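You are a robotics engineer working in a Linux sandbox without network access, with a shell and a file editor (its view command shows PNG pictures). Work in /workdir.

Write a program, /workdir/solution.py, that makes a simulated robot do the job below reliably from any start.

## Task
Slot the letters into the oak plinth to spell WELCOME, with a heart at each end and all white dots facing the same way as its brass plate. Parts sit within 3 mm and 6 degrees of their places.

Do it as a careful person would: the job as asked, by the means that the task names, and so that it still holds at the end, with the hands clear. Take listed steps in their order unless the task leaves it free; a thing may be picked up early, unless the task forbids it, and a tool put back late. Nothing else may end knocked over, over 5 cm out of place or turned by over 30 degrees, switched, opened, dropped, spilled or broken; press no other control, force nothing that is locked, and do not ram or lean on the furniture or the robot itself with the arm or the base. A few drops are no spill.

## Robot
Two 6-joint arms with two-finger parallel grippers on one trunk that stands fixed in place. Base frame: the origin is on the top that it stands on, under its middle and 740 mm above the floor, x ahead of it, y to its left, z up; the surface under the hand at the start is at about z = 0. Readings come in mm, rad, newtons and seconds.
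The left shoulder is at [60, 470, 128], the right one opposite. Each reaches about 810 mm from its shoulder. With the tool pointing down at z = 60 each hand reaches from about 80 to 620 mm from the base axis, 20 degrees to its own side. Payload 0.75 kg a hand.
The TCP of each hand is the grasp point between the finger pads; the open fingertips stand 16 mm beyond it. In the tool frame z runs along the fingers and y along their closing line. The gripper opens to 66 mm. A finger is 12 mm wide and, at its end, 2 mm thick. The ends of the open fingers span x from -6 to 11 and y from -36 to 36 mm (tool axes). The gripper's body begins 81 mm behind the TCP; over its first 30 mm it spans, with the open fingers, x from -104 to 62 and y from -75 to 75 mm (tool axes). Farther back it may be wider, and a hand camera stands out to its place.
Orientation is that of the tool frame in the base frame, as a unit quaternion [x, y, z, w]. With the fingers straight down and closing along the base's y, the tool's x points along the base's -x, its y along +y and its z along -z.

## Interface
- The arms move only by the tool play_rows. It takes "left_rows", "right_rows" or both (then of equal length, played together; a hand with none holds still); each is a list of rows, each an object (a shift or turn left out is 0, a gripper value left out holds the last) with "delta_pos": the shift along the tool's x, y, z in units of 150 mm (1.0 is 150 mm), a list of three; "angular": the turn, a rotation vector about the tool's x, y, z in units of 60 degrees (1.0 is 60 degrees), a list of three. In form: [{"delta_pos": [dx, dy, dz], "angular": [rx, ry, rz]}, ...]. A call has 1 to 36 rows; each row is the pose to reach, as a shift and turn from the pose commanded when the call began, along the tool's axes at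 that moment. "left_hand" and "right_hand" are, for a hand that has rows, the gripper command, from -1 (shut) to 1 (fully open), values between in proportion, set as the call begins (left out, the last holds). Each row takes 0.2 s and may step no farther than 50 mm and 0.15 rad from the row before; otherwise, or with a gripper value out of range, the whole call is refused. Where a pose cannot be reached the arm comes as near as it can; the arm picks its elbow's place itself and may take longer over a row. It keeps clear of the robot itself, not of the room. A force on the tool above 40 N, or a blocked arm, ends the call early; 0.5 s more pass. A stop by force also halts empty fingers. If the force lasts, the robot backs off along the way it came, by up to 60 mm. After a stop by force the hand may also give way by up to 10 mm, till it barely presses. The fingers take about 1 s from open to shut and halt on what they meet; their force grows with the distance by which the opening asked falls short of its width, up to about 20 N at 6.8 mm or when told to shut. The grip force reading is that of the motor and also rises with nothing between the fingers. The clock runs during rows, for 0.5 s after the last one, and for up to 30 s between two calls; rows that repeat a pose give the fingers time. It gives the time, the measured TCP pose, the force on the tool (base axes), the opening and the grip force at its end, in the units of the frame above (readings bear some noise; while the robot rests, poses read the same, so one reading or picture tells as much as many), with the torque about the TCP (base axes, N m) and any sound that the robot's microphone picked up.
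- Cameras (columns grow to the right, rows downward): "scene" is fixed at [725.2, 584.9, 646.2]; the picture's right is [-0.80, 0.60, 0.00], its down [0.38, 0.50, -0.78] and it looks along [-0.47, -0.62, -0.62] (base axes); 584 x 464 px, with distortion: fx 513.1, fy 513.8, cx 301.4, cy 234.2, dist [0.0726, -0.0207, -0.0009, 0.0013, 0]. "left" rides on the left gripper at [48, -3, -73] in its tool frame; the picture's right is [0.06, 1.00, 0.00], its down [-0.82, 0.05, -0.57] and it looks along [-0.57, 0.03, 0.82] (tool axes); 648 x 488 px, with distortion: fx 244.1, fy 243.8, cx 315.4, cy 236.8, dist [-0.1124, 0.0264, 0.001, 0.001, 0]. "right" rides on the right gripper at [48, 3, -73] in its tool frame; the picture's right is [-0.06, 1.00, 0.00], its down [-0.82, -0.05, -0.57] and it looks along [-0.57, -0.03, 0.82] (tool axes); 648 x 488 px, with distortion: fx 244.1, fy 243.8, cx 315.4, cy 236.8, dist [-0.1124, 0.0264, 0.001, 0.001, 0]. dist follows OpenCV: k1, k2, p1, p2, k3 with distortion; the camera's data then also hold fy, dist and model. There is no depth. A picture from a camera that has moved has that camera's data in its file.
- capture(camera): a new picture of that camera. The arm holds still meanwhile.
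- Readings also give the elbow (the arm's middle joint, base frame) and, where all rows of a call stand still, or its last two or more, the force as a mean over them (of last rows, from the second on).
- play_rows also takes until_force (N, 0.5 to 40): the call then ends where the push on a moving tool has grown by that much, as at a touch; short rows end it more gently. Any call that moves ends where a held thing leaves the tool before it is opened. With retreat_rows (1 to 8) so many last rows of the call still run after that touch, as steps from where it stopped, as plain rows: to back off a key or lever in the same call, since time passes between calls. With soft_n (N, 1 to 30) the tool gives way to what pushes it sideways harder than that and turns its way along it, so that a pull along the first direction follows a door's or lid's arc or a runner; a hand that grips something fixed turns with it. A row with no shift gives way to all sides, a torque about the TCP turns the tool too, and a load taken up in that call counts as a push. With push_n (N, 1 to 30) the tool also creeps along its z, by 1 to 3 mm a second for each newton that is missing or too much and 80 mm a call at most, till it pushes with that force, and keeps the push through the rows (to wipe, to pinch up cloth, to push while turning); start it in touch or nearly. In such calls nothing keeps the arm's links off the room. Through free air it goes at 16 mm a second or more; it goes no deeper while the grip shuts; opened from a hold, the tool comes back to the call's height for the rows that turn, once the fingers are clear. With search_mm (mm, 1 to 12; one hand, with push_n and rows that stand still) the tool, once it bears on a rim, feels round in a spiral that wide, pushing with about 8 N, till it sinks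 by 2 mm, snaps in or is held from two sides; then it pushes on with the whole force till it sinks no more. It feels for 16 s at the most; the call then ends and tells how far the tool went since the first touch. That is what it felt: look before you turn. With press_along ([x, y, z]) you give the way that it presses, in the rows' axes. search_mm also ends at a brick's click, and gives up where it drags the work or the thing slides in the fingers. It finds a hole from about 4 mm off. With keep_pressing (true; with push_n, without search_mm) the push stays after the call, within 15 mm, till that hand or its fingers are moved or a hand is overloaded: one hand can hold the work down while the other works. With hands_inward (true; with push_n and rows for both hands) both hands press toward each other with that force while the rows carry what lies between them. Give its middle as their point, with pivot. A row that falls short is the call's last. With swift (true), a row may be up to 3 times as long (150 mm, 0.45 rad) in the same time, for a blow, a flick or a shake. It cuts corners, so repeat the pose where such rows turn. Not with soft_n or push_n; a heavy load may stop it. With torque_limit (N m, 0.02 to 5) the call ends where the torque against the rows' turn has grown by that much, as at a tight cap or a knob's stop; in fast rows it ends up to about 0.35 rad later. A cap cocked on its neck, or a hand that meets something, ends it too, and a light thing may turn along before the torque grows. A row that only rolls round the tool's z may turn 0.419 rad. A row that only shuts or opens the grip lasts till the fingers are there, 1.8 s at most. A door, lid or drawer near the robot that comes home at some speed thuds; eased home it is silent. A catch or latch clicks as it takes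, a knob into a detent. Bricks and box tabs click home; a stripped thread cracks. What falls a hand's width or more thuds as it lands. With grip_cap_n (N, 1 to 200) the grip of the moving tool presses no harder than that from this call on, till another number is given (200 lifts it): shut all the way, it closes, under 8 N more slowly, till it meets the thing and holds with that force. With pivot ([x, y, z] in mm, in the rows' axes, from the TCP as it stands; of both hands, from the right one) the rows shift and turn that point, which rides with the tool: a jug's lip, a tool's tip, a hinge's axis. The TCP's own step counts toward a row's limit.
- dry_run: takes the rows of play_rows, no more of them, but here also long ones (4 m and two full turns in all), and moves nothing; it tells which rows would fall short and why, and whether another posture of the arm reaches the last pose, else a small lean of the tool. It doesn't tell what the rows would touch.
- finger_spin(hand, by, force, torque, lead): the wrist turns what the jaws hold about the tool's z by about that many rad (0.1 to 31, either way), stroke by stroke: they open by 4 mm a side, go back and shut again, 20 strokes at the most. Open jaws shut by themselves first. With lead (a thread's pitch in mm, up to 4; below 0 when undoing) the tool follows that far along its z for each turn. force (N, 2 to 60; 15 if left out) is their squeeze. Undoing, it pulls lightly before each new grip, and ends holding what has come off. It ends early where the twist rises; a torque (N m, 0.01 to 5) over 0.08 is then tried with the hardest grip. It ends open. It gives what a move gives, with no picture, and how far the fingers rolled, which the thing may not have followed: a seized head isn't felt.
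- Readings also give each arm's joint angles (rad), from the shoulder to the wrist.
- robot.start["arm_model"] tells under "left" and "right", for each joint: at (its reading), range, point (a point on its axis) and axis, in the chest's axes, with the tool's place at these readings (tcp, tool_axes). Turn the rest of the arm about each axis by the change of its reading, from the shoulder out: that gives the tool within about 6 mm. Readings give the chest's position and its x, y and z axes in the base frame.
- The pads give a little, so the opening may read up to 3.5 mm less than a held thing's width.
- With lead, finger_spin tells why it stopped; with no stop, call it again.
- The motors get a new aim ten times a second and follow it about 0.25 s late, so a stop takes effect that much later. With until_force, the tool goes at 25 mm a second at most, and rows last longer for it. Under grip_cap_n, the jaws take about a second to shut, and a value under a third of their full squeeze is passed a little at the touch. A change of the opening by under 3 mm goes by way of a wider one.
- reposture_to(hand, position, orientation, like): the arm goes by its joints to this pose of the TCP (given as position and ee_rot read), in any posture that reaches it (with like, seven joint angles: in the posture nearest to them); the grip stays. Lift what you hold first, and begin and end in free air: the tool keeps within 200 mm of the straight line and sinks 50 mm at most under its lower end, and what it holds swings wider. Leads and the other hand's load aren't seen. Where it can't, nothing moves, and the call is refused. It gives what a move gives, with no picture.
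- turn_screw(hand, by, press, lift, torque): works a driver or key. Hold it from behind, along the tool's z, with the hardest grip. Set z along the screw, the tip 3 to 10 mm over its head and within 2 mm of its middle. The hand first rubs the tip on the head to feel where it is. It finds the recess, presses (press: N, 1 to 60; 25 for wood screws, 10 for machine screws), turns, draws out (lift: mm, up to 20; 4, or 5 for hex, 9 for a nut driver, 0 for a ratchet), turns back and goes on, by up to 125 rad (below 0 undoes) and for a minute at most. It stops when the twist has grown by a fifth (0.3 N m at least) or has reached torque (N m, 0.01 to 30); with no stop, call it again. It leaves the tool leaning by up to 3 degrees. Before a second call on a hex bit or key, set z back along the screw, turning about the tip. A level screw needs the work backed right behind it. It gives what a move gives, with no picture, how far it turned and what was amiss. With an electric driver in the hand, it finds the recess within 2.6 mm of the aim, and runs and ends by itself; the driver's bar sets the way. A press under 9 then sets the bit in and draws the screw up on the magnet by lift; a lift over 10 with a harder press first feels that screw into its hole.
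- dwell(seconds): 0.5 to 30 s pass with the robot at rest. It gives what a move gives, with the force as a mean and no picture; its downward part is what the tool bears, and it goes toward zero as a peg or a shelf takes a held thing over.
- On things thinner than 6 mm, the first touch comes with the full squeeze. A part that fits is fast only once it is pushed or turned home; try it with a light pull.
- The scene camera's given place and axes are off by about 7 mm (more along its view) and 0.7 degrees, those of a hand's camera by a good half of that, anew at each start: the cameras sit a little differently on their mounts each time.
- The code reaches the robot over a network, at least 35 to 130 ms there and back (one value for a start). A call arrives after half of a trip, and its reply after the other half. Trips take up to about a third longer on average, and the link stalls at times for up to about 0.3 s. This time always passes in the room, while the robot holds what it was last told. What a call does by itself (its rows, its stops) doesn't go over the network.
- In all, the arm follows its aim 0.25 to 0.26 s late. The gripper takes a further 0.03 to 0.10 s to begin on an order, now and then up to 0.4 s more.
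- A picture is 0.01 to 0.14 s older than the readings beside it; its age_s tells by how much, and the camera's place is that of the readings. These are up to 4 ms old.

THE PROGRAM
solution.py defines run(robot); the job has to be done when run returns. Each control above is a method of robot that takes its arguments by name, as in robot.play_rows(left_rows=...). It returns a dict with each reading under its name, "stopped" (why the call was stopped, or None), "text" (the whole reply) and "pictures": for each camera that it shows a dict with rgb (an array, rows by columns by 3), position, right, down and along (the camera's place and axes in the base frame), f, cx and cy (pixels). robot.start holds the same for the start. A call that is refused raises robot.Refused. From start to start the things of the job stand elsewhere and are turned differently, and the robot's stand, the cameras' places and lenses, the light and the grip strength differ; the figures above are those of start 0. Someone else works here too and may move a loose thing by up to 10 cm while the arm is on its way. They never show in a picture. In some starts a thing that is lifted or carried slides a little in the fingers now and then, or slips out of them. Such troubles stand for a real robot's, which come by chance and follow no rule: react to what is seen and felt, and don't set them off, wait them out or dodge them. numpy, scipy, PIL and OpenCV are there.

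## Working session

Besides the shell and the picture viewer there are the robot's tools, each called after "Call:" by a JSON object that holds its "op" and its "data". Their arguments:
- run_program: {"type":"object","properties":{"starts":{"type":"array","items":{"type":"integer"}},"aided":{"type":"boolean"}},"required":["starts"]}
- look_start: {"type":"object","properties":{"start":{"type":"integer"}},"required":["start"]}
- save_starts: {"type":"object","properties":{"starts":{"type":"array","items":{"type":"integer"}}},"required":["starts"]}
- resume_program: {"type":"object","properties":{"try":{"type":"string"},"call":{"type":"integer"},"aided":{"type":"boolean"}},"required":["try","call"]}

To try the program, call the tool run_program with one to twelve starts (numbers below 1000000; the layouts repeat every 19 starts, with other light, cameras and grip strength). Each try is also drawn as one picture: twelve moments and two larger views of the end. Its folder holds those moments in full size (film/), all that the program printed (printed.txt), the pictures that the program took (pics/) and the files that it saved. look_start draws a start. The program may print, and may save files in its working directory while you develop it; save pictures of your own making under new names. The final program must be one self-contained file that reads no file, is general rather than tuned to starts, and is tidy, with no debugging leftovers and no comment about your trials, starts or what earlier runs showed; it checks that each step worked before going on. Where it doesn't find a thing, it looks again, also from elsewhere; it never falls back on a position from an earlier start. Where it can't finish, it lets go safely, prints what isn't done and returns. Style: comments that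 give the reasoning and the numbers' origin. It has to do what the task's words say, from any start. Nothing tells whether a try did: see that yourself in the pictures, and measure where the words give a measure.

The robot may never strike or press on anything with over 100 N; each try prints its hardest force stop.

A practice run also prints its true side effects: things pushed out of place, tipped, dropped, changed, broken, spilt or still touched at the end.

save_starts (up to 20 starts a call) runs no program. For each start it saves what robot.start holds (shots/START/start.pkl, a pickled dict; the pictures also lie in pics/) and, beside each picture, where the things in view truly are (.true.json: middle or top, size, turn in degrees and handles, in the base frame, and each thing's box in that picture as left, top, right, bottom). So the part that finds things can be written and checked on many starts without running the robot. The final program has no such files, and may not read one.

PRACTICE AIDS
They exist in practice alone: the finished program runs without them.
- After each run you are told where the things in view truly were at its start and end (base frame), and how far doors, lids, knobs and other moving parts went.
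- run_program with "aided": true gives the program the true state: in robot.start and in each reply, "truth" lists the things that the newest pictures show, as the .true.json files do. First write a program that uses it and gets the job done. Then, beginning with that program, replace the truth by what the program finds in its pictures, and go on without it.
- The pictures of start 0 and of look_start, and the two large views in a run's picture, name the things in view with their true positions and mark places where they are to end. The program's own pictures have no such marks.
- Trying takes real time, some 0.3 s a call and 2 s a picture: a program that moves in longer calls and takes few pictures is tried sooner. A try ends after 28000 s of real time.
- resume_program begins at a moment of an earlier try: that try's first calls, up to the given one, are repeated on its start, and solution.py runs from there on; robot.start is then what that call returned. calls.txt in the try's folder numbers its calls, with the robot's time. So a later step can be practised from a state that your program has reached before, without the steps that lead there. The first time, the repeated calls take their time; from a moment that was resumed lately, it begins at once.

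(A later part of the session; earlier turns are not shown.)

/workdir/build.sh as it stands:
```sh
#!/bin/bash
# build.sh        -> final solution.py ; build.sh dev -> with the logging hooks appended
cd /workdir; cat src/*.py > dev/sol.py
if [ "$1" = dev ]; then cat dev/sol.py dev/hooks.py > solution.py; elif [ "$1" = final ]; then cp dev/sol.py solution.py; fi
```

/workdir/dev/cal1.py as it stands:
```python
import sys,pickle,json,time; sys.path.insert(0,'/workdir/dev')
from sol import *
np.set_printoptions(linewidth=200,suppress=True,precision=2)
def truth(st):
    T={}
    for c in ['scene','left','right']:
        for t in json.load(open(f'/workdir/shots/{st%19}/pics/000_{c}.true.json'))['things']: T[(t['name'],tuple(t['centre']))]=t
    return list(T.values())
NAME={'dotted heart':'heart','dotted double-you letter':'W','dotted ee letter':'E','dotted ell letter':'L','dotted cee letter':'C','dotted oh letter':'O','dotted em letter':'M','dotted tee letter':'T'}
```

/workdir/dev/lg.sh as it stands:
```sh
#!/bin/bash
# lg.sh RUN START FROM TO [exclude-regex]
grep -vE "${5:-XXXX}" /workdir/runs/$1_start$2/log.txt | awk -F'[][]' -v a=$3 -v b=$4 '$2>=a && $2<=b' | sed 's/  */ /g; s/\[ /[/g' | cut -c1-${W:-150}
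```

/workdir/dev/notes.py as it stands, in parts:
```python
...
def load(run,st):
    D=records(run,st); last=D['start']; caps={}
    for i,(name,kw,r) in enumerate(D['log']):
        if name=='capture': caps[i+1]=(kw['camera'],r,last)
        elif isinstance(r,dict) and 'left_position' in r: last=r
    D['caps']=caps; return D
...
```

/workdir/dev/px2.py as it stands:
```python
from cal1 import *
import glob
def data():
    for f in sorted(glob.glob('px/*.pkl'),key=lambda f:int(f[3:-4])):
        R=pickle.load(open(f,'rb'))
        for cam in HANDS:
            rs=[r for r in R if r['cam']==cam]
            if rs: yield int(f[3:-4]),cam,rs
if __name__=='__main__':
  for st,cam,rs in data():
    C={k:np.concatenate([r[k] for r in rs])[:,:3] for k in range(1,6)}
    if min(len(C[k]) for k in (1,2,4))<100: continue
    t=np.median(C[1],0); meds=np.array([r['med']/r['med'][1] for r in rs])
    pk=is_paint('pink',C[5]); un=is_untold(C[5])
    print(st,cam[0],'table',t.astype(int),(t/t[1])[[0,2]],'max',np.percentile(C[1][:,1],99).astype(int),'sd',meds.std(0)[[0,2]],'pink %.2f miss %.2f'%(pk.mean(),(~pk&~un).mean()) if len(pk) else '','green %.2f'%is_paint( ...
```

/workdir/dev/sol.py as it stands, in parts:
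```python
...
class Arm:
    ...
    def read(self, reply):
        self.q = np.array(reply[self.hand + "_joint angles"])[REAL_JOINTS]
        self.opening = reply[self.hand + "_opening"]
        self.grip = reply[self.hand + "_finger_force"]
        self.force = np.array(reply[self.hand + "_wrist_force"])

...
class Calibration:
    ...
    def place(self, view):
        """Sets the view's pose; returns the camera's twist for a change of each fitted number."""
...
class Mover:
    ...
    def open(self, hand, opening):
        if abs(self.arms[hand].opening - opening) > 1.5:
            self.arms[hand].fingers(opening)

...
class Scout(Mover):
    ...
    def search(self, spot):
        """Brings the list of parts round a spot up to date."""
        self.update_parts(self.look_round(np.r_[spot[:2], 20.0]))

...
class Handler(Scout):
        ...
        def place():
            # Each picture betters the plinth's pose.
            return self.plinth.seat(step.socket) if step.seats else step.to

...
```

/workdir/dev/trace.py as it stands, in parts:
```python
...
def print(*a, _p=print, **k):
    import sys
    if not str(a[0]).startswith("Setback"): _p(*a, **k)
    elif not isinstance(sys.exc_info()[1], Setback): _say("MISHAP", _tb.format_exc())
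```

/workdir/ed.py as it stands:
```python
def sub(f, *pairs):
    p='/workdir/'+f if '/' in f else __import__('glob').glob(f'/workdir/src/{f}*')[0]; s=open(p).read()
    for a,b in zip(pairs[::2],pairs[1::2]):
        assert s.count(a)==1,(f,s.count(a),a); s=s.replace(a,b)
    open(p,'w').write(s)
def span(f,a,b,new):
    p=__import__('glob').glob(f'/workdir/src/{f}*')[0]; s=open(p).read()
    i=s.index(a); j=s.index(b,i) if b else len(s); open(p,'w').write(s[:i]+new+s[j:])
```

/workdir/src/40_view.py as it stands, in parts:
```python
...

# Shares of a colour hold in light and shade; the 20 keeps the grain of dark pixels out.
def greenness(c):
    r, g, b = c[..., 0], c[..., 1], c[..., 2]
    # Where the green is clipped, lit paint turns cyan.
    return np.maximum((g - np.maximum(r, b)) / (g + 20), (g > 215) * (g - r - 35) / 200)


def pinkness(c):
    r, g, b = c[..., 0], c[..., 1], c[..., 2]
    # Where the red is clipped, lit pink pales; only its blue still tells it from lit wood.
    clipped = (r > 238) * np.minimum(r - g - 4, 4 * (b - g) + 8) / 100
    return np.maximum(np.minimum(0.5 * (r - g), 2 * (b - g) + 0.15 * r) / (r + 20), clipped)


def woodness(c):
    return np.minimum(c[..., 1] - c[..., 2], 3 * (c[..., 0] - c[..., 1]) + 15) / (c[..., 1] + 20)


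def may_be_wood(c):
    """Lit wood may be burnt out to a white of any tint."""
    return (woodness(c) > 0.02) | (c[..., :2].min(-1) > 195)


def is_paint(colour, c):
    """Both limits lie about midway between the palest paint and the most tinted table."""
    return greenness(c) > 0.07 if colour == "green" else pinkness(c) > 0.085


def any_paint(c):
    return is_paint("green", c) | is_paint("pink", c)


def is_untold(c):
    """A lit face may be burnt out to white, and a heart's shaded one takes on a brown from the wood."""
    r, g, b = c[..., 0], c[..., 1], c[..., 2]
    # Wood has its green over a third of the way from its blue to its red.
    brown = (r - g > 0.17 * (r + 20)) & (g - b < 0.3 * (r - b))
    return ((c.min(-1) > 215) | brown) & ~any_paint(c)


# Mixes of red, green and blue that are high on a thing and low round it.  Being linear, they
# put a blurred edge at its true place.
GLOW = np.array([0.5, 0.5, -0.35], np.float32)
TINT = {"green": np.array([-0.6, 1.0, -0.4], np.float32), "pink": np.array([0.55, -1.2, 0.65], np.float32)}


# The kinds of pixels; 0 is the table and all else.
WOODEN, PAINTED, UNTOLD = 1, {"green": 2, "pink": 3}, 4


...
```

View /workdir/v/hold.png

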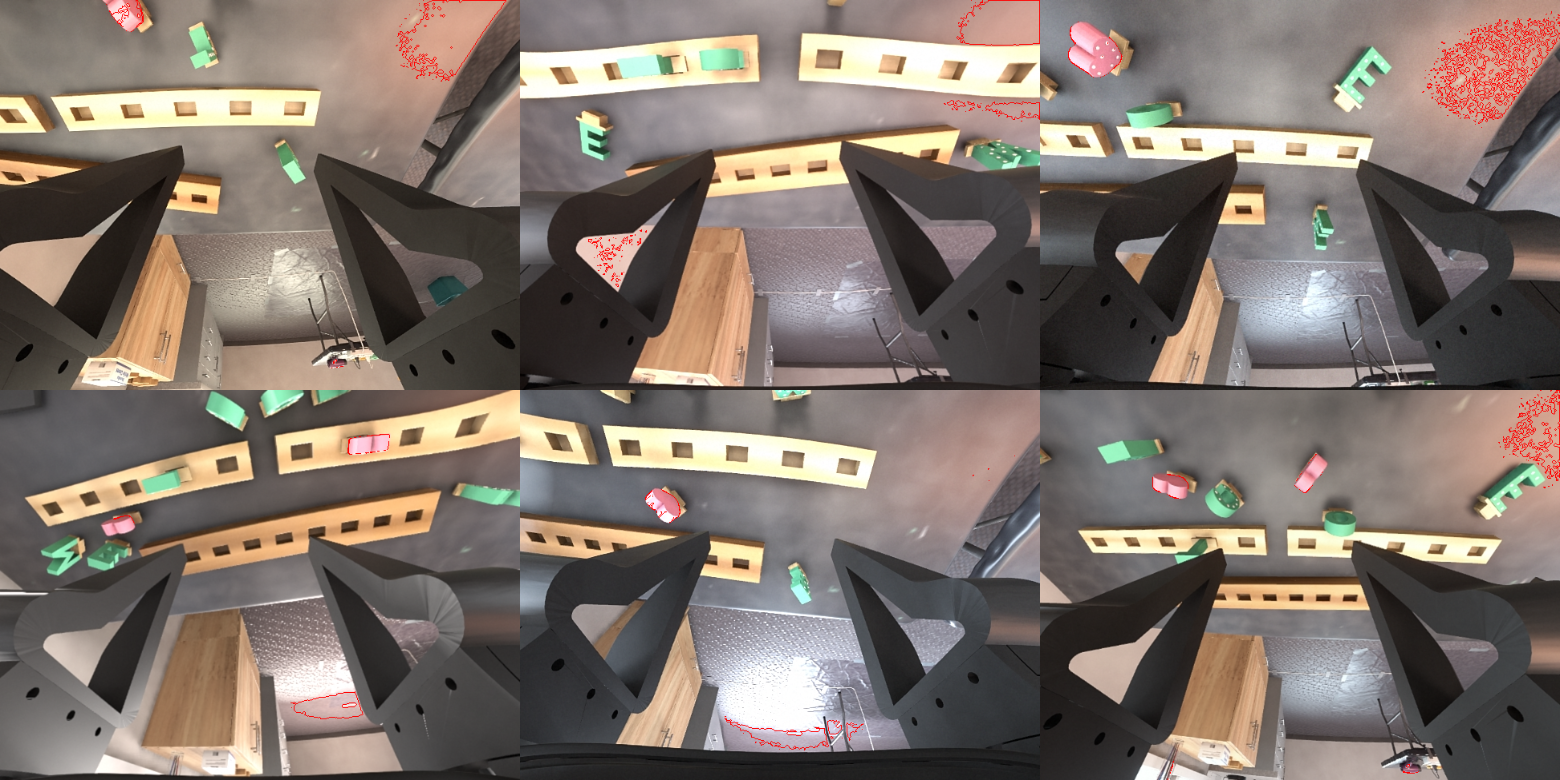

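```bash
cd /workdir; cat > /tmp/e.py <<'E'
from ed import *
span('40', 'def pinkness(', 'def woodness(', '''def is_pink(c):
    r, g, b = c[..., 0], c[..., 1], c[..., 2]
    # Lit pink pales as its red is clipped, which begins at 190 in a picture's corners.  It is then
    # lighter than the table, and its blue tells it from wood and from the lamps' warm glare.
    pale = (c @ TINT["pink"] > np.interp(r, (170, 200), (19, 12))) & (r > 130) & (b > g)
    return (np.minimum(0.5 * (r - g), 2 * (b - g) + 0.15 * r) > 0.085 * (r + 20)) | pale


''')
span('40', 'def greenness(', 'def is_pink(', '''def is_green(c):
    r, g, b = c[..., 0], c[..., 1], c[..., 2]
    # Lit green turns cyan as it is clipped.
    return (g - np.maximum(r, b) > 0.07 * (g + 20)) | (g > 190) & (g - r > 49)


''')
sub('40', '''# Shares of a colour hold in light and shade; the 20 keeps the grain of dark pixels out.
''', '''# Mixes of red, green and blue that are high on a thing and low round it.  Being linear, they
# put a blurred edge at its true place.
GLOW = np.array([0.5, 0.5, -0.35], np.float32)
TINT = {"green": np.array([-0.6, 1.0, -0.4], np.float32), "pink": np.array([0.55, -1.2, 0.65], np.float32)}


# Shares of a colour hold in light and shade; the 20 keeps the grain of dark pixels out.  The limits
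# lie about midway between the palest paint and the most tinted table.
''', '''    """Both limits lie about midway between the palest paint and the most tinted table."""
    return greenness(c) > 0.07 if colour == "green" else pinkness(c) > 0.085
''', '''    return is_green(c) if colour == "green" else is_pink(c)
''', 'is_paint("green", c) | is_paint("pink", c)', 'is_green(c) | is_pink(c)', '(c.min(-1) > 215) | brown', '(c.min(-1) > 190) | brown', '''    return ((c.min(-1) > 190) | brown) & ~any_paint(c)


# Mixes of red, green and blue that are high on a thing and low round it.  Being linear, they
# put a blurred edge at its true place.
GLOW = np.array([0.5, 0.5, -0.35], np.float32)
TINT = {"green": np.array([-0.6, 1.0, -0.4], np.float32), "pink": np.array([0.55, -1.2, 0.65], np.float32)}
''', '''    return ((c.min(-1) > 190) | brown) & ~any_paint(c)
''')
E
PYTHONPATH=. python /tmp/e.py; ./build.sh; sed -n 14,70p src/40_view.py; cd dev; cat > px4.py <<'E'
from px2 import *
for st,cam,rs in data():
    if st in (21,22,23,24,33,3,5,10,11,14,29,30,41,49): continue
    C={k:np.concatenate([r[k] for r in rs])[:,:3] for k in range(1,6)}
    if min(len(C[k]) for k in (1,2,4,5))<100: continue
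    n=is_pink(C[5]); g=is_green(C[4]); x=[n.mean(),(~n&~is_untold(C[5])).mean(),g.mean(),(~g&~is_untold(C[4])).mean(),*[any_paint(C[k]).mean()*100 for k in (1,2,3)],may_be_wood(C[2]).mean()]
    if x[0]<.96 or x[2]<.98 or max(x[4:7])>.3 or x[7]<.98: print(st,cam[0],np.round(x,2))
for st in range(200,220):
    S=pickle.load(open(f'../shots/{st}/start.pkl','rb'))
    print(st,[int(is_pink(cv2.GaussianBlur(S['pictures'][cam]['rgb'].astype(np.float32),(0,0),.7)).sum()) for cam in ('left','right')],end=' ')
E
python px4.py 2>/dev/null
```

```text
# Mixes of red, green and blue that are high on a thing and low round it.  Being linear, they
# put a blurred edge at its true place.
GLOW = np.array([0.5, 0.5, -0.35], np.float32)
TINT = {"green": np.array([-0.6, 1.0, -0.4], np.float32), "pink": np.array([0.55, -1.2, 0.65], np.float32)}


# Shares of a colour hold in light and shade; the 20 keeps the grain of dark pixels out.  The limits
# lie about midway between the palest paint and the most tinted table.
def is_green(c):
    r, g, b = c[..., 0], c[..., 1], c[..., 2]
    # Lit green turns cyan as it is clipped.
    return (g - np.maximum(r, b) > 0.07 * (g + 20)) | (g > 190) & (g - r > 49)


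def is_pink(c):
    r, g, b = c[..., 0], c[..., 1], c[..., 2]
    # Lit pink pales as its red is clipped, which begins at 190 in a picture's corners.  It is then
    # lighter than the table, and its blue tells it from wood and from the lamps' warm glare.
    pale = (c @ TINT["pink"] > np.interp(r, (170, 200), (19, 12))) & (r > 130) & (b > g)
    return (np.minimum(0.5 * (r - g), 2 * (b - g) + 0.15 * r) > 0.085 * (r + 20)) | pale


def woodness(c):
    return np.minimum(c[..., 1] - c[..., 2], 3 * (c[..., 0] - c[..., 1]) + 15) / (c[..., 1] + 20)


def may_be_wood(c):
    """Lit wood may be burnt out to a white of any tint."""
    return (woodness(c) > 0.02) | (c[..., :2].min(-1) > 195)


def is_paint(colour, c):
    return is_green(c) if colour == "green" else is_pink(c)


def any_paint(c):
    return is_green(c) | is_pink(c)


def is_untold(c):
    """A lit face may be burnt out to white, and a heart's shaded one takes on a brown from the wood."""
    r, g, b = c[..., 0], c[..., 1], c[..., 2]
    # Wood has its green over a third of the way from its blue to its red.
    brown = (r - g > 0.17 * (r + 20)) & (g - b < 0.3 * (r - b))
    return ((c.min(-1) > 190) | brown) & ~any_paint(c)


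# The kinds of pixels; 0 is the table and all else.
WOODEN, PAINTED, UNTOLD = 1, {"green": 2, "pink": 3}, 4


def camera_pose(picture):
    u, _, vt = np.linalg.svd(np.array([picture["right"], picture["down"], picture["along"]]).T)
    return pose(u @ vt, picture["position"])


0 l [0.95 0.   1.   0.   0.   0.5  0.   1.  ]
2 l [1.   0.   1.   0.   0.02 0.   0.61 1.  ]
4 l [0.79 0.   0.89 0.   0.22 0.   0.   1.  ]
6 l [1.   0.   1.   0.   0.51 0.   0.   1.  ]
25 l [0.83 0.   0.98 0.   0.91 0.   0.   1.  ]
26 r [0.99 0.01 0.99 0.   0.32 0.   0.   1.  ]
28 r [0.92 0.   0.99 0.   0.   0.   0.05 1.  ]
28 l [0.86 0.   0.99 0.01 0.   0.   0.   1.  ]
51 l [1.   0.   0.98 0.   0.   0.   0.   1.  ]
54 l [1.   0.   0.97 0.   0.   0.   0.   1.  ]
96 r [0.9 0.  1.  0.  0.  0.  0.  1. ]
97 l [1.   0.   1.   0.   0.   0.   0.38 1.  ]
110 l [0.91 0.   0.99 0.   0.05 0.   0.   1.  ]
111 l [1.   0.   0.99 0.   0.53 0.   0.   1.  ]
200 [1620, 2468] 201 [2856, 4762] 202 [2208, 57] 203 [135, 104] 204 [807, 2786] 205 [576, 3391] 206 [950, 2197] 207 [1721, 1760] 208 [1604, 1881] 209 [1155, 2537] 210 [2216, 2281] 211 [1641, 3349] 212 [33, 0] 213 [3410, 4098] 214 [1219, 4206] 215 [3191, 2384] 216 [204, 2296] 217 [941, 9] 218 [879, 5869] 219 [277, 3082] 
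```

```bash
cd /workdir; (cd dev; OMP_NUM_THREADS=1 python sv.py 022:96 014:4 > /tmp/a.txt 2>&1 &) ; W=170 dev/lg.sh 022 111 74 112 'look' ; echo; W=170 dev/lg.sh 022 111 193 250 'look'; echo; W=170 dev/lg.sh 022 97 88 150 'look|glide'; sleep 45; cat /tmp/a.txt
```

```text
[75] locate M [-0.3 0.7 0.6 -0. 0. -0. ] share 0.97 TRUTH d [3. -2.1 0.1] dyaw -0.2 tilt 0 (est 0.0)
[75] PICK E->7 left A pad [-13. 0. 61.] x [1. 0. 0.] lean 0>0 cost 1.4 SEAT
[79] locate E [-0.5 -0.1 0.2 -0.1 -0.3 -0.1] share 0.95 TRUTH d [4.6 -1.7 -0.2] dyaw 0.4 tilt 0 (est 0.1)
[81] glide miss [-0.4 0.4 -0.6] ang 0.2 z 69.6 F [-0.2 3.9 -1.4]
[83] note [0.3 -0.2 0.7 -0.2 0.5 -0.3] share 0.95 TRUTH d [4. -1.8 -0.2] dyaw 0.5 tilt 0 (est 0.2)
[84] glide miss [-0.6 0.9 -0.9] ang 0.3 z 98.8 F [0.5 0.1 -3.9]
[84] held 16.8 33.2 off plan [-0.2 0. 0.6 0. -0. 0. ]
[87] check [1. -0.1 -0.4 -0.1 -1.1 0. ] share 0.95/0.95 TRUTH d [3.3 -2.7 1.5] dyaw -0.1 tilt 0 (est 0.1)
[89] check [0.2 0.1 -1. 0. -0.2 0.2] share 0.85/0.95 TRUTH d [3.7 -3. 0.1] dyaw 0.4 tilt 0 (est 0.3)
[90] glide miss [0.1 1.4 1.3] ang 0.4 z 103.7 F [0.8 -2.2 -0.3]
[91] glide miss [-1.2 -1.3 2.4] ang 0.3 z 104.8 F [5.2 -7.7 0.5]
[92] glide miss [1.1 0.1 -2.8] ang 0.2 z 99.5 F [-4.9 4.8 0.7]
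[93] glide miss [-1.7 3.9 -2.8] ang 1.0 z 99.6 F [6.4 -9.5 0.5]
[94] glide miss [1.4 -2.4 1.4] ang 0.7 z 103.8 F [-5.9 7.9 -2.4]
[94] SETBACK something is in the hand's way
[102] note [-1.1 -0.1 1. -0.1 0.6 0. ] share 0.90 TRUTH d [3.6 -2.4 -1.6] dyaw -0.7 tilt 0 (est 0.2)
[102] MEASURED [1. 0.2 -0.7 0.1 0. -0.5] pad [-14.3 -0.3 61. ]
[102] PUT again SEAT cost 1.2
[104] check [0.7 -0. 0. 0. -0.5 0.1] share 0.92/0.90 TRUTH d [2.8 -1.3 0.8] dyaw -0.9 tilt 0 (est 0.1)
[106] check [0.8 -0. -0.6 0. -0.3 0.2] share 0.86/0.90 TRUTH d [3.9 -1.5 0.9] dyaw -0.6 tilt 0 (est 0.2)
[107] glide miss [-0.6 1.1 -1.9] ang 0.4 z 101.1 F [-1.3 3.1 -0.5]
[108] glide miss [-1.4 -1.5 1.8] ang 0.6 z 104.8 F [-0.7 0.2 -3.1]
[109] glide miss [-0. -1.6 2.9] ang 0.3 z 105.9 F [3. -5.3 -0.8]
[110] glide miss [1.1 -1.3 3.9] ang 0.5 z 106.9 F [6.4 -9.1 0.6]
[111] glide miss [-0.2 0.3 -3.6] ang 0.2 z 87.5 F [1.3 -3.2 2.7]
[112] glide miss [0.1 -0.1 1. ] ang 0.3 z 86.0 F [3.2 -4. 14.3]

[195] note [-0. 0.1 0.2 0. -0.1 0.3] share 0.95 TRUTH d [3.3 -0.8 0.9] dyaw -0.7 tilt 0 (est 0.4)
[196] glide miss [-0.6 -0.6 -1.2] ang 0.3 z 78.7 F [-0.3 -1.3 -3.7]
[196] held 16.8 32.7 off plan [1.1 0. 0.5 0. 0.4 0. ]
[200] check [-0.1 -0.2 -0.2 -0.2 0.1 -0.1] share 0.88/0.95 TRUTH d [1.7 -0.9 0.7] dyaw -0.1 tilt 0 (est 0.2)
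[202] check [-0.2 -0.1 -0. -0. 0.4 -0.2] share 0.95/0.95 TRUTH d [1.8 -1.4 2.1] dyaw -0.1 tilt 0 (est 0.3)
[203] glide miss [-0.5 0.9 -0.4] ang 0.4 z 82.1 F [1.6 0.8 2.6]
[204] glide miss [-0.5 -0.2 0.5] ang 0.1 z 71.0 F [1.1 3.3 2.6]
[205] glide miss [0.1 0.3 2.4] ang 0.1 z 66.9 F [0.9 0.9 9.2]
[206] glide miss [0. 0. 2.5] ang 0.0 z 66.9 F [-0.3 1.9 10.7]
[207] check [-0.2 -0.2 -0.1 -0.1 0.4 -0.1] share 0.93/0.95 TRUTH d [1.9 -1.1 2. ] dyaw -0.2 tilt 0 (est 0.1)
[210] locate L [-0. 0.5 0.2 -0.1 -0.2 -0.2] share 0.93 TRUTH d [1.8 -1.6 -0.3] dyaw -0.2 tilt 0 (est 0.2)
[212] PICK E->2 right A pad [-13. 0. 41.] x [1. 0. 0.3] lean 15>15 cost 1.2 SEAT
[214] locate E [0. 0. 0. 0. 0. 0.] share 0.15 TRUTH d [-4.2 -6.7 8.7] dyaw -10.2 tilt 0 (est 0.2)
[215] SEARCH [144.8 -377.7 48.7]
[224] found [('E', '[150.3 -372. 0.1] yaw -156 up [0 0 100]', np.float64(inf))] total 10
[226] PICK E->2 right A pad [-13. 0. 41.] x [1. 0. 0.] lean 0>0 cost 2.8 SEAT
[229] locate E [-0.2 -0.1 0.2 0. -0.2 0.2] share 0.93 TRUTH d [1.4 -0.8 -0.2] dyaw -0.4 tilt 0 (est 0.2)
[232] note [-0.3 -0.1 0.3 -0.2 0.6 -0.3] share 0.84 TRUTH d [1.5 -0.9 0.8] dyaw -0.1 tilt 0 (est 0.5)
[233] glide miss [-1. 0. 0.2] ang 0.1 z 80.2 F [0.4 1. -4.3]
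[233] held 17.1 32.5 off plan [0.7 0. 0.2 0. 0.2 0. ]
[236] note [-1.1 -0.5 -0.8 -0.4 1.6 -0.1] share 0.67 TRUTH d [3.7 -3.8 1.6] dyaw 0.8 tilt 15 (est 3.6)
[236] check* [-3.1 -4.3 -2.7 -3.6 0.3 -0.5] share 0.71/0.84 TRUTH d [3.7 -3.8 1.6] dyaw 0.8 tilt 15 (est 3.6)
[238] check [-0.2 -0. 0.1 0. -0.1 0.4] share 0.77/0.67 TRUTH d [3.3 -2.8 1.5] dyaw -0.3 tilt 15 (est 0.1)
[239] glide miss [-0.4 -0.2 -0.3] ang 0.3 z 85.3 F [0.8 -0.1 4.9]
[240] glide miss [3.1 2.1 5.8] ang 1.2 z 79.4 F [3.8 2.8 14. ]
[241] WIGGLE [2.6 2.1 5.4] F [-2.4 -1.8 4.6]
[242] STOPPED stopped in row 1 (right hand): it sank and bears again, or is held from two sides; the commanded pose is now the measured one
[243] FEEL ['the right tool went since the first touch: [-0.5, 1.8, -8.2]']
[244] glide miss [0.2 -0.8 2. ] ang 0.3 z 69.6 F [-1. -2.8 10.8]
[245] glide miss [0.6 -0.5 2. ] ang 0.1 z 69.6 F [0. -1.7 9.6]
[246] note [-1.1 -0.6 -0.6 -0.5 2. 0.2] share 0.84 TRUTH d [4.5 -0.6 1.5] dyaw -0.8 tilt 9 (est 3.3)
[246] check* [0.8 -1.6 4. -0.5 3.1 0.6] share 0.87/0.67 TRUTH d [4.5 -0.6 1.5] dyaw -0.8 tilt 9 (est 3.3)
[249] locate E [0.1 0.4 0.2 0. -0.4 0.2] share 0.88 TRUTH d [2.1 -2.3 -0.3] dyaw -0.8 tilt 0 (est 0.4)

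[89] locate E [0.1 0. 0. 0.1 -0.2 -0.2] share 0.89 TRUTH d [1. 2.1 -0.5] dyaw 0.3 tilt 0 (est 0.2)
[89] PICK C->4 right A pad [-17. 0. 49.] x [-1. 0. 0.3] lean 15>15 cost 2.0 SEAT
[93] locate C [0.1 1.4 0.3 0.7 0.1 1.3] share 0.97 TRUTH d [1.5 2.9 -0.6] dyaw 0.6 tilt 0 (est 1.1)
[97] note [0. 0.4 0.4 -0.4 -0.5 0. ] share 0.90 TRUTH d [2. 1.8 -0.6] dyaw 0.8 tilt 0 (est 1.0)
[98] held 17.2 32.8 off plan [0.2 0. 1.7 0. 0.3 0. ]
[101] note [-0.4 0.8 0.2 -0.2 0.1 0.3] share 0.86 TRUTH d [1.6 2.2 -1. ] dyaw 1.9 tilt 7 (est 13.3)
[101] check* [-5.8 0.6 -0.9 0.6 7.1 0.5] share 0.89/0.90 TRUTH d [1.6 2.2 -1. ] dyaw 1.9 tilt 7 (est 13.3)
[101] SETBACK the way down is not clear
[102] PUT again [290. -30. 0.] yaw 90 up [0 0 100] cost 8.4
[105] check [0.6 -0.4 0.2 -0.3 -0.9 0.2] share 0.87/0.86 TRUTH d [1.1 0.1 -1.1] dyaw 0.9 tilt 7 (est 0.5)
[107] check [0.8 -0.4 0.3 -0.2 -1. 0.3] share 0.87/0.86 TRUTH d [0.6 0.7 -1. ] dyaw 1.0 tilt 7 (est 0.0)
[110] check [1. -0.4 0.4 -0.2 -1.3 0.1] share 0.90/0.86 TRUTH d [1. -0. -1.6] dyaw 0.9 tilt 8 (est 0.1)
[113] locate C [5.4 -0.2 0.3 0.4 0.1 -0.5] share 0.97 TRUTH d [0.5 1.5 -0.2] dyaw 0.5 tilt 0 (est 0.5)
[113] PICK C->4 right A pad [-17. 0. 49.] x [-1. 0. 0.3] lean 15>15 cost 4.0 SEAT
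[115] locate C [0.3 0.8 0.2 0.7 0.1 0.4] share 0.97 TRUTH d [0.2 1.8 -0. ] dyaw 0.9 tilt 0 (est 1.1)
[118] note [0.2 0.5 0.7 -0.5 -0.7 0.6] share 0.90 TRUTH d [1.9 1.8 -0. ] dyaw -0.1 tilt 1 (est 1.1)
[119] held 17.2 32.9 off plan [-0.1 0. 1.3 0. 0.2 0. ]
[123] note [-0.7 0.9 0.3 -0.1 0.5 0.9] share 0.91 TRUTH d [0.6 2.3 -1.7] dyaw 0.5 tilt 7 (est 12.6)
[123] check* [-5. 0.4 -1.2 0.4 6.5 0.4] share 0.89/0.90 TRUTH d [0.6 2.3 -1.7] dyaw 0.5 tilt 7 (est 12.6)
[123] SETBACK the way down is not clear
[124] PUT again [290. -30. 0.] yaw 150 up [0 0 100] cost 9.5
[127] check [0. -0.3 0. -0.3 -0. -0.2] share 0.92/0.91 TRUTH d [1.4 1. -1.1] dyaw -0.1 tilt 7 (est 0.4)
[129] check [-0. -0.4 -0.3 -0.3 0.2 -0.1] share 0.88/0.91 TRUTH d [1.5 1. -0.3] dyaw -0.0 tilt 7 (est 0.3)
[132] check [-0.1 -0.3 -0.2 -0.3 0.2 0.1] share 0.88/0.91 TRUTH d [1.4 1.3 -1.7] dyaw -0.1 tilt 7 (est 0.2)
[135] locate C [5.1 0.3 0.1 0.4 0.1 -0.1] share 0.97 TRUTH d [1.5 0.6 -0.4] dyaw -0.1 tilt 0 (est 0.4)
[135] PICK C->4 right A pad [-15. 0. 35.] x [0.7 0. -0.7] lean 45>45 cost 4.9 SEAT
[138] locate C [-0. -0.1 0. 0. 0. -0.8] share 0.92 TRUTH d [1.6 0.8 -0.4] dyaw -0.9 tilt 0 (est 0.4)
[141] note [0.5 -0.6 0.1 -0.4 0.9 -0.9] share 0.70 TRUTH d [1.6 0.7 -0.4] dyaw 0.3 tilt 0 (est 0.3)
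[142] held 16.8 32.3 off plan [0.6 0. 0.8 0. -0.1 0. ]
[146] check [0.1 0.1 -0.3 0.1 0. 0.2] share 0.73/0.70 TRUTH d [1.6 1.1 0.7] dyaw 0.2 tilt 0 (est 0.1)
[148] check [-0. 0.1 -0.2 0.1 0.2 0.2] share 0.71/0.70 TRUTH d [1.5 2.4 0.8] dyaw -0.2 tilt 0 (est 0.1)
022:96 10 parts 34 s []
```

```bash
cd /workdir; cat /tmp/a.txt; cat > dev/ck2.py <<'E'
import sys,glob,re,numpy as np
for run in sys.argv[1:]:
  for f in sorted(glob.glob(f'/workdir/runs/{run}_start*/log.txt')):
    L=open(f).read().split('\n'); pick=''
    for i,l in enumerate(L):
        if 'PICK' in l: pick=' '.join(l.split()[2:5])+' '+re.sub(r'\s+',' ',l[l.index('pad'):l.index(' x ')])
        if 'check*' in l:
            v=np.array(re.search(r'\[([^\]]*)\]',l[l.index('check'):]).group(1).split(),float); s=np.linalg.norm(v[:3])
            if s<3.5: continue
            # the next check near the goal tells the remaining tilt error
            nx=next((m for m in L[i:i+12] if 'check' in m and 'est' in m and float(m.split('est ')[1][:-1])<1.5),'')
            ev=''.join(t for m in L[i:next((j for j in range(i,len(L)) if 'PICK' in L[j]),len(L))] for t,k in (('w','WIGGLE'),('f','FEEL'),('S','SETBACK')) if k in m)
            print(f.split('/')[-2][4:],l.split()[0],pick,'slide %.1f swing %.1f'%(s,v[4]),l[l.index('share'):].split('TRUTH')[0],l[l.find('tilt'):] if 'tilt' in l else '','->',nx[nx.find('tilt'):] if nx else '',ev)
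E
python dev/ck2.py 018 020 021 022
```

```text
022:96 10 parts 34 s []
014:4 10 parts 29 s []
start11 [153] M->6 right B pad [ 0. 0. 35.] slide 5.5 swing -0.1 share 0.90/0.88  tilt 0 (est 0.8) -> tilt 0 (est 0.8) 
start11 [247] O->5 right A pad [-15. 0. 37.] slide 4.0 swing -9.3 share 0.87/0.91  tilt 18 (est 9.2) ->  
start11 [317] E->7 left A pad [13. 0. 73.] slide 3.6 swing -1.8 share 0.86/0.92  tilt 4 (est 1.1) -> tilt 4 (est 1.1) 
start11 [363] heart->0 right A pad [-13. 0. 37.] slide 5.8 swing 2.8 share 0.72/0.93  tilt 3 (est 2.5) -> tilt 6 (est 0.2) wfSSS
start11 [826] O->5 right A pad [15. 0. 59.] slide 3.9 swing 4.3 share 0.87/0.94  tilt 1 (est 4.3) -> tilt 5 (est 0.2) w
start11 [949] O->5 right A pad [15. 0. 59.] slide 3.9 swing 1.7 share 0.88/0.89  tilt 3 (est 0.4) -> tilt 3 (est 0.4) 
start46 [125] O->5 right A pad [15. 0. 35.] slide 5.7 swing -0.8 share 0.85/0.80  tilt 94 (est 92.9) ->  
start46 [448] heart->0 right A pad [-1. 0. 41.] slide 6.5 swing -10.6 share 0.77/0.93  tilt 0 (est 10.5) ->  
start53 [284] L->3 right A pad [-13. 0. 41.] slide 5.5 swing 5.1 share 0.93/0.84  tilt 6 (est 5.2) -> tilt 1 (est 0.3) 
start54 [133] C->4 right A pad [-17. 0. 43.] slide 5.0 swing -5.9 share 0.72/0.88  tilt 1 (est 5.8) ->  
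start54 [193] E->2 right A pad [-13. 0. 41.] slide 5.7 swing -0.8 share 0.69/0.94  tilt 9 (est 1.0) -> tilt 9 (est 1.0) S
start56 [59] E->2 left A pad [-11. 0. 47.] slide 5.6 swing 3.2 share 0.90/0.93  tilt 4 (est 3.5) ->  w
start56 [61] E->2 left A pad [-11. 0. 47.] slide 4.5 swing 2.7 share 0.94/0.91  tilt 2 (est 2.9) -> tilt 1 (est 0.4) w
start56 [128] heart->0 left A pad [-1. 0. 41.] slide 3.6 swing 1.3 share 0.88/0.88  tilt 1 (est 1.6) -> tilt 1 (est 0.0) 
start56 [202] O->5 right A pad [17. 0. 45.] slide 3.8 swing -4.5 share 0.86/0.93  tilt 4 (est 4.7) -> tilt 1 (est 0.3) 
start56 [224] M->6 right A pad [-1. 0. 43.] slide 6.1 swing 0.2 share 0.97/0.94  tilt 0 (est 0.3) -> tilt 0 (est 0.3) 
start56 [242] E->7 right A pad [-13. 0. 61.] slide 4.2 swing 3.8 share 0.95/0.93  tilt 3 (est 3.7) -> tilt 1 (est 0.3) 
start56 [263] heart->8 right A pad [-1. 0. 41.] slide 4.3 swing 0.3 share 0.88/0.86  tilt 1 (est 0.2) -> tilt 1 (est 0.2) 
start20 [415] O->5 right A pad [15. 0. 57.] slide 5.3 swing 4.8 share 0.90/0.88  tilt 0 (est 4.8) ->  
start28 [183] C->4 right A pad [-17. 0. 43.] slide 4.1 swing -6.0 share 0.66/0.87  tilt 7 (est 10.9) ->  Sw
start28 [193] C->4 right A pad [-17. 0. 43.] slide 3.6 swing -5.5 share 0.86/0.92  tilt 1 (est 5.8) -> tilt 2 (est 0.2) w
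start28 [312] heart->0 right A pad [-1. 0. 41.] slide 3.7 swing 2.8 share 0.91/0.91  tilt 1 (est 3.1) -> tilt 2 (est 0.5) 
start31 [81] O->5 right A pad [-15. 0. 37.] slide 4.1 swing 4.0 share 0.89/0.88  tilt 0 (est 3.8) ->  wfS
start31 [89] O->5 right A pad [-15. 0. 37.] slide 6.6 swing -11.6 share 0.88/0.87  tilt 21 (est 13.4) -> tilt 1 (est 0.2) S
start49 [326] heart->0 right A pad [-13. 0. 37.] slide 4.7 swing -0.0 share 0.71/0.89  tilt 2 (est 0.5) -> tilt 2 (est 0.5) wfS
start49 [407] C->4 right A pad [-17. 0. 43.] slide 3.7 swing 0.7 share 0.85/0.79  tilt 0 (est 0.4) -> tilt 0 (est 0.4) 
start49 [500] E->2 right A pad [-11. 0. 49.] slide 4.4 swing 1.5 share 0.91/0.91  tilt 0 (est 0.9) -> tilt 0 (est 0.9) 
start65 [134] E->7 left A pad [-13. 0. 61.] slide 3.5 swing -3.3 share 0.93/0.94  tilt 1 (est 3.3) ->  
start65 [334] heart->0 right A pad [-1. 0. 41.] slide 3.6 swing -0.6 share 0.94/0.94  tilt 1 (est 1.1) -> tilt 1 (est 1.1) 
start65 [342] heart->0 right A pad [-1. 0. 41.] slide 5.2 swing -8.2 share 0.85/0.94  tilt 0 (est 8.4) ->  
start38 [642] O->5 right A pad [13. 0. 65.] slide 4.6 swing 2.8 share 0.95/0.90  tilt 3 (est 2.9) -> tilt 1 (est 0.3) S
start38 [809] E->7 left A pad [-11. 0. 45.] slide 5.8 swing 5.0 share 0.84/0.80  tilt 9 (est 9.9) -> tilt 0 (est 0.2) SS
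start38 [948] E->7 left B pad [-2.5 4. 49.3] slide 5.1 swing 0.7 share 0.82/0.94  tilt 1 (est 2.6) -> tilt 4 (est 0.3) S
start38 [1182] heart->0 right A pad [-1. 0. 41.] slide 3.9 swing 2.9 share 0.91/0.91  tilt 1 (est 3.2) -> tilt 2 (est 0.1) 
start39 [132] E->7 left A pad [-11. 0. 43.] slide 4.9 swing 3.4 share 0.93/0.96  tilt 3 (est 3.4) -> tilt 0 (est 0.2) 
start39 [327] heart->8 left A pad [-1. 0. 41.] slide 4.1 swing -2.7 share 0.95/0.86  tilt 0 (est 0.4) -> tilt 0 (est 0.4) 
start39 [446] W->1 left A pad [-9. 0. 31.] slide 5.1 swing 6.4 share 0.83/0.91  tilt 6 (est 6.2) -> tilt 0 (est 0.1) 
start42 [284] M->6 left A pad [ 3. 0. 45.] slide 4.8 swing 0.9 share 0.90/0.88  tilt 1 (est 0.9) -> tilt 1 (est 0.9) 
start42 [1178] L->3 left B pad [-12.9 -4. 45. ] slide 6.2 swing -0.0 share 0.94/0.90  tilt 2 (est 0.9) -> tilt 2 (est 0.9) 
start42 [1325] E->2 left A pad [-11. 0. 47.] slide 3.6 swing -2.2 share 0.94/0.94  tilt 2 (est 2.2) -> tilt 0 (est 0.2) 
start42 [1403] heart->8 left A pad [-1. 0. 41.] slide 6.0 swing 2.5 share 0.91/0.91  tilt 3 (est 2.5) -> tilt 1 (est 0.1) 
start42 [1449] heart->0 right A pad [-1. 0. 41.] slide 3.8 swing 1.0 share 0.94/0.94  tilt 0 (est 1.2) -> tilt 0 (est 1.2) 
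start50 [123] heart->8 left A pad [-1. 0. 41.] slide 4.1 swing 1.9 share 0.88/0.85  tilt 4 (est 4.6) -> tilt 2 (est 0.4) 
start50 [288] heart->0 right B pad [ 0. 4. 48.] slide 4.5 swing 4.7 share 0.88/0.94  tilt 5 (est 5.0) -> tilt 2 (est 0.3) S
start50 [326] heart->0 right A pad [-1. 0. 41.] slide 5.1 swing 1.0 share 0.92/0.92  tilt 0 (est 0.9) -> tilt 0 (est 0.9) 
start50 [346] E->2 right A pad [-13. 0. 41.] slide 3.8 swing 3.9 share 0.89/0.86  tilt 5 (est 4.3) -> tilt 1 (est 0.1) 
start50 [530] L->3 right A pad [-11. 0. 27.] slide 5.3 swing -1.0 share 0.94/0.94  tilt 118 (est 116.9) ->  
start50 [1214] C->4 right B pad [-17. -4. 49.] slide 6.1 swing 1.3 share 0.42/0.52  tilt 108 (est 92.6) ->  
start111 [236] E->2 right A pad [-13. 0. 41.] slide 5.9 swing 0.3 share 0.71/0.84  tilt 15 (est 3.6) -> tilt 15 (est 0.1) wf
start111 [246] E->2 right A pad [-13. 0. 41.] slide 4.4 swing 3.1 share 0.87/0.67  tilt 9 (est 3.3) ->  
start113 [255] E->7 right A pad [-13. 0. 61.] slide 4.4 swing -3.3 share 0.89/0.92  tilt 0 (est 3.2) -> tilt 1 (est 0.2) 
start96 [411] heart->0 left A pad [-13. 0. 35.] slide 3.9 swing 4.0 share 0.69/0.67  tilt 118 (est 4.2) -> tilt 122 (est 0.3) SS
start97 [101] C->4 right A pad [-17. 0. 49.] slide 5.9 swing 7.1 share 0.89/0.90  tilt 7 (est 13.3) -> tilt 7 (est 0.5) S
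start97 [123] C->4 right A pad [-17. 0. 49.] slide 5.2 swing 6.5 share 0.89/0.90  tilt 7 (est 12.6) -> tilt 7 (est 0.4) S
```

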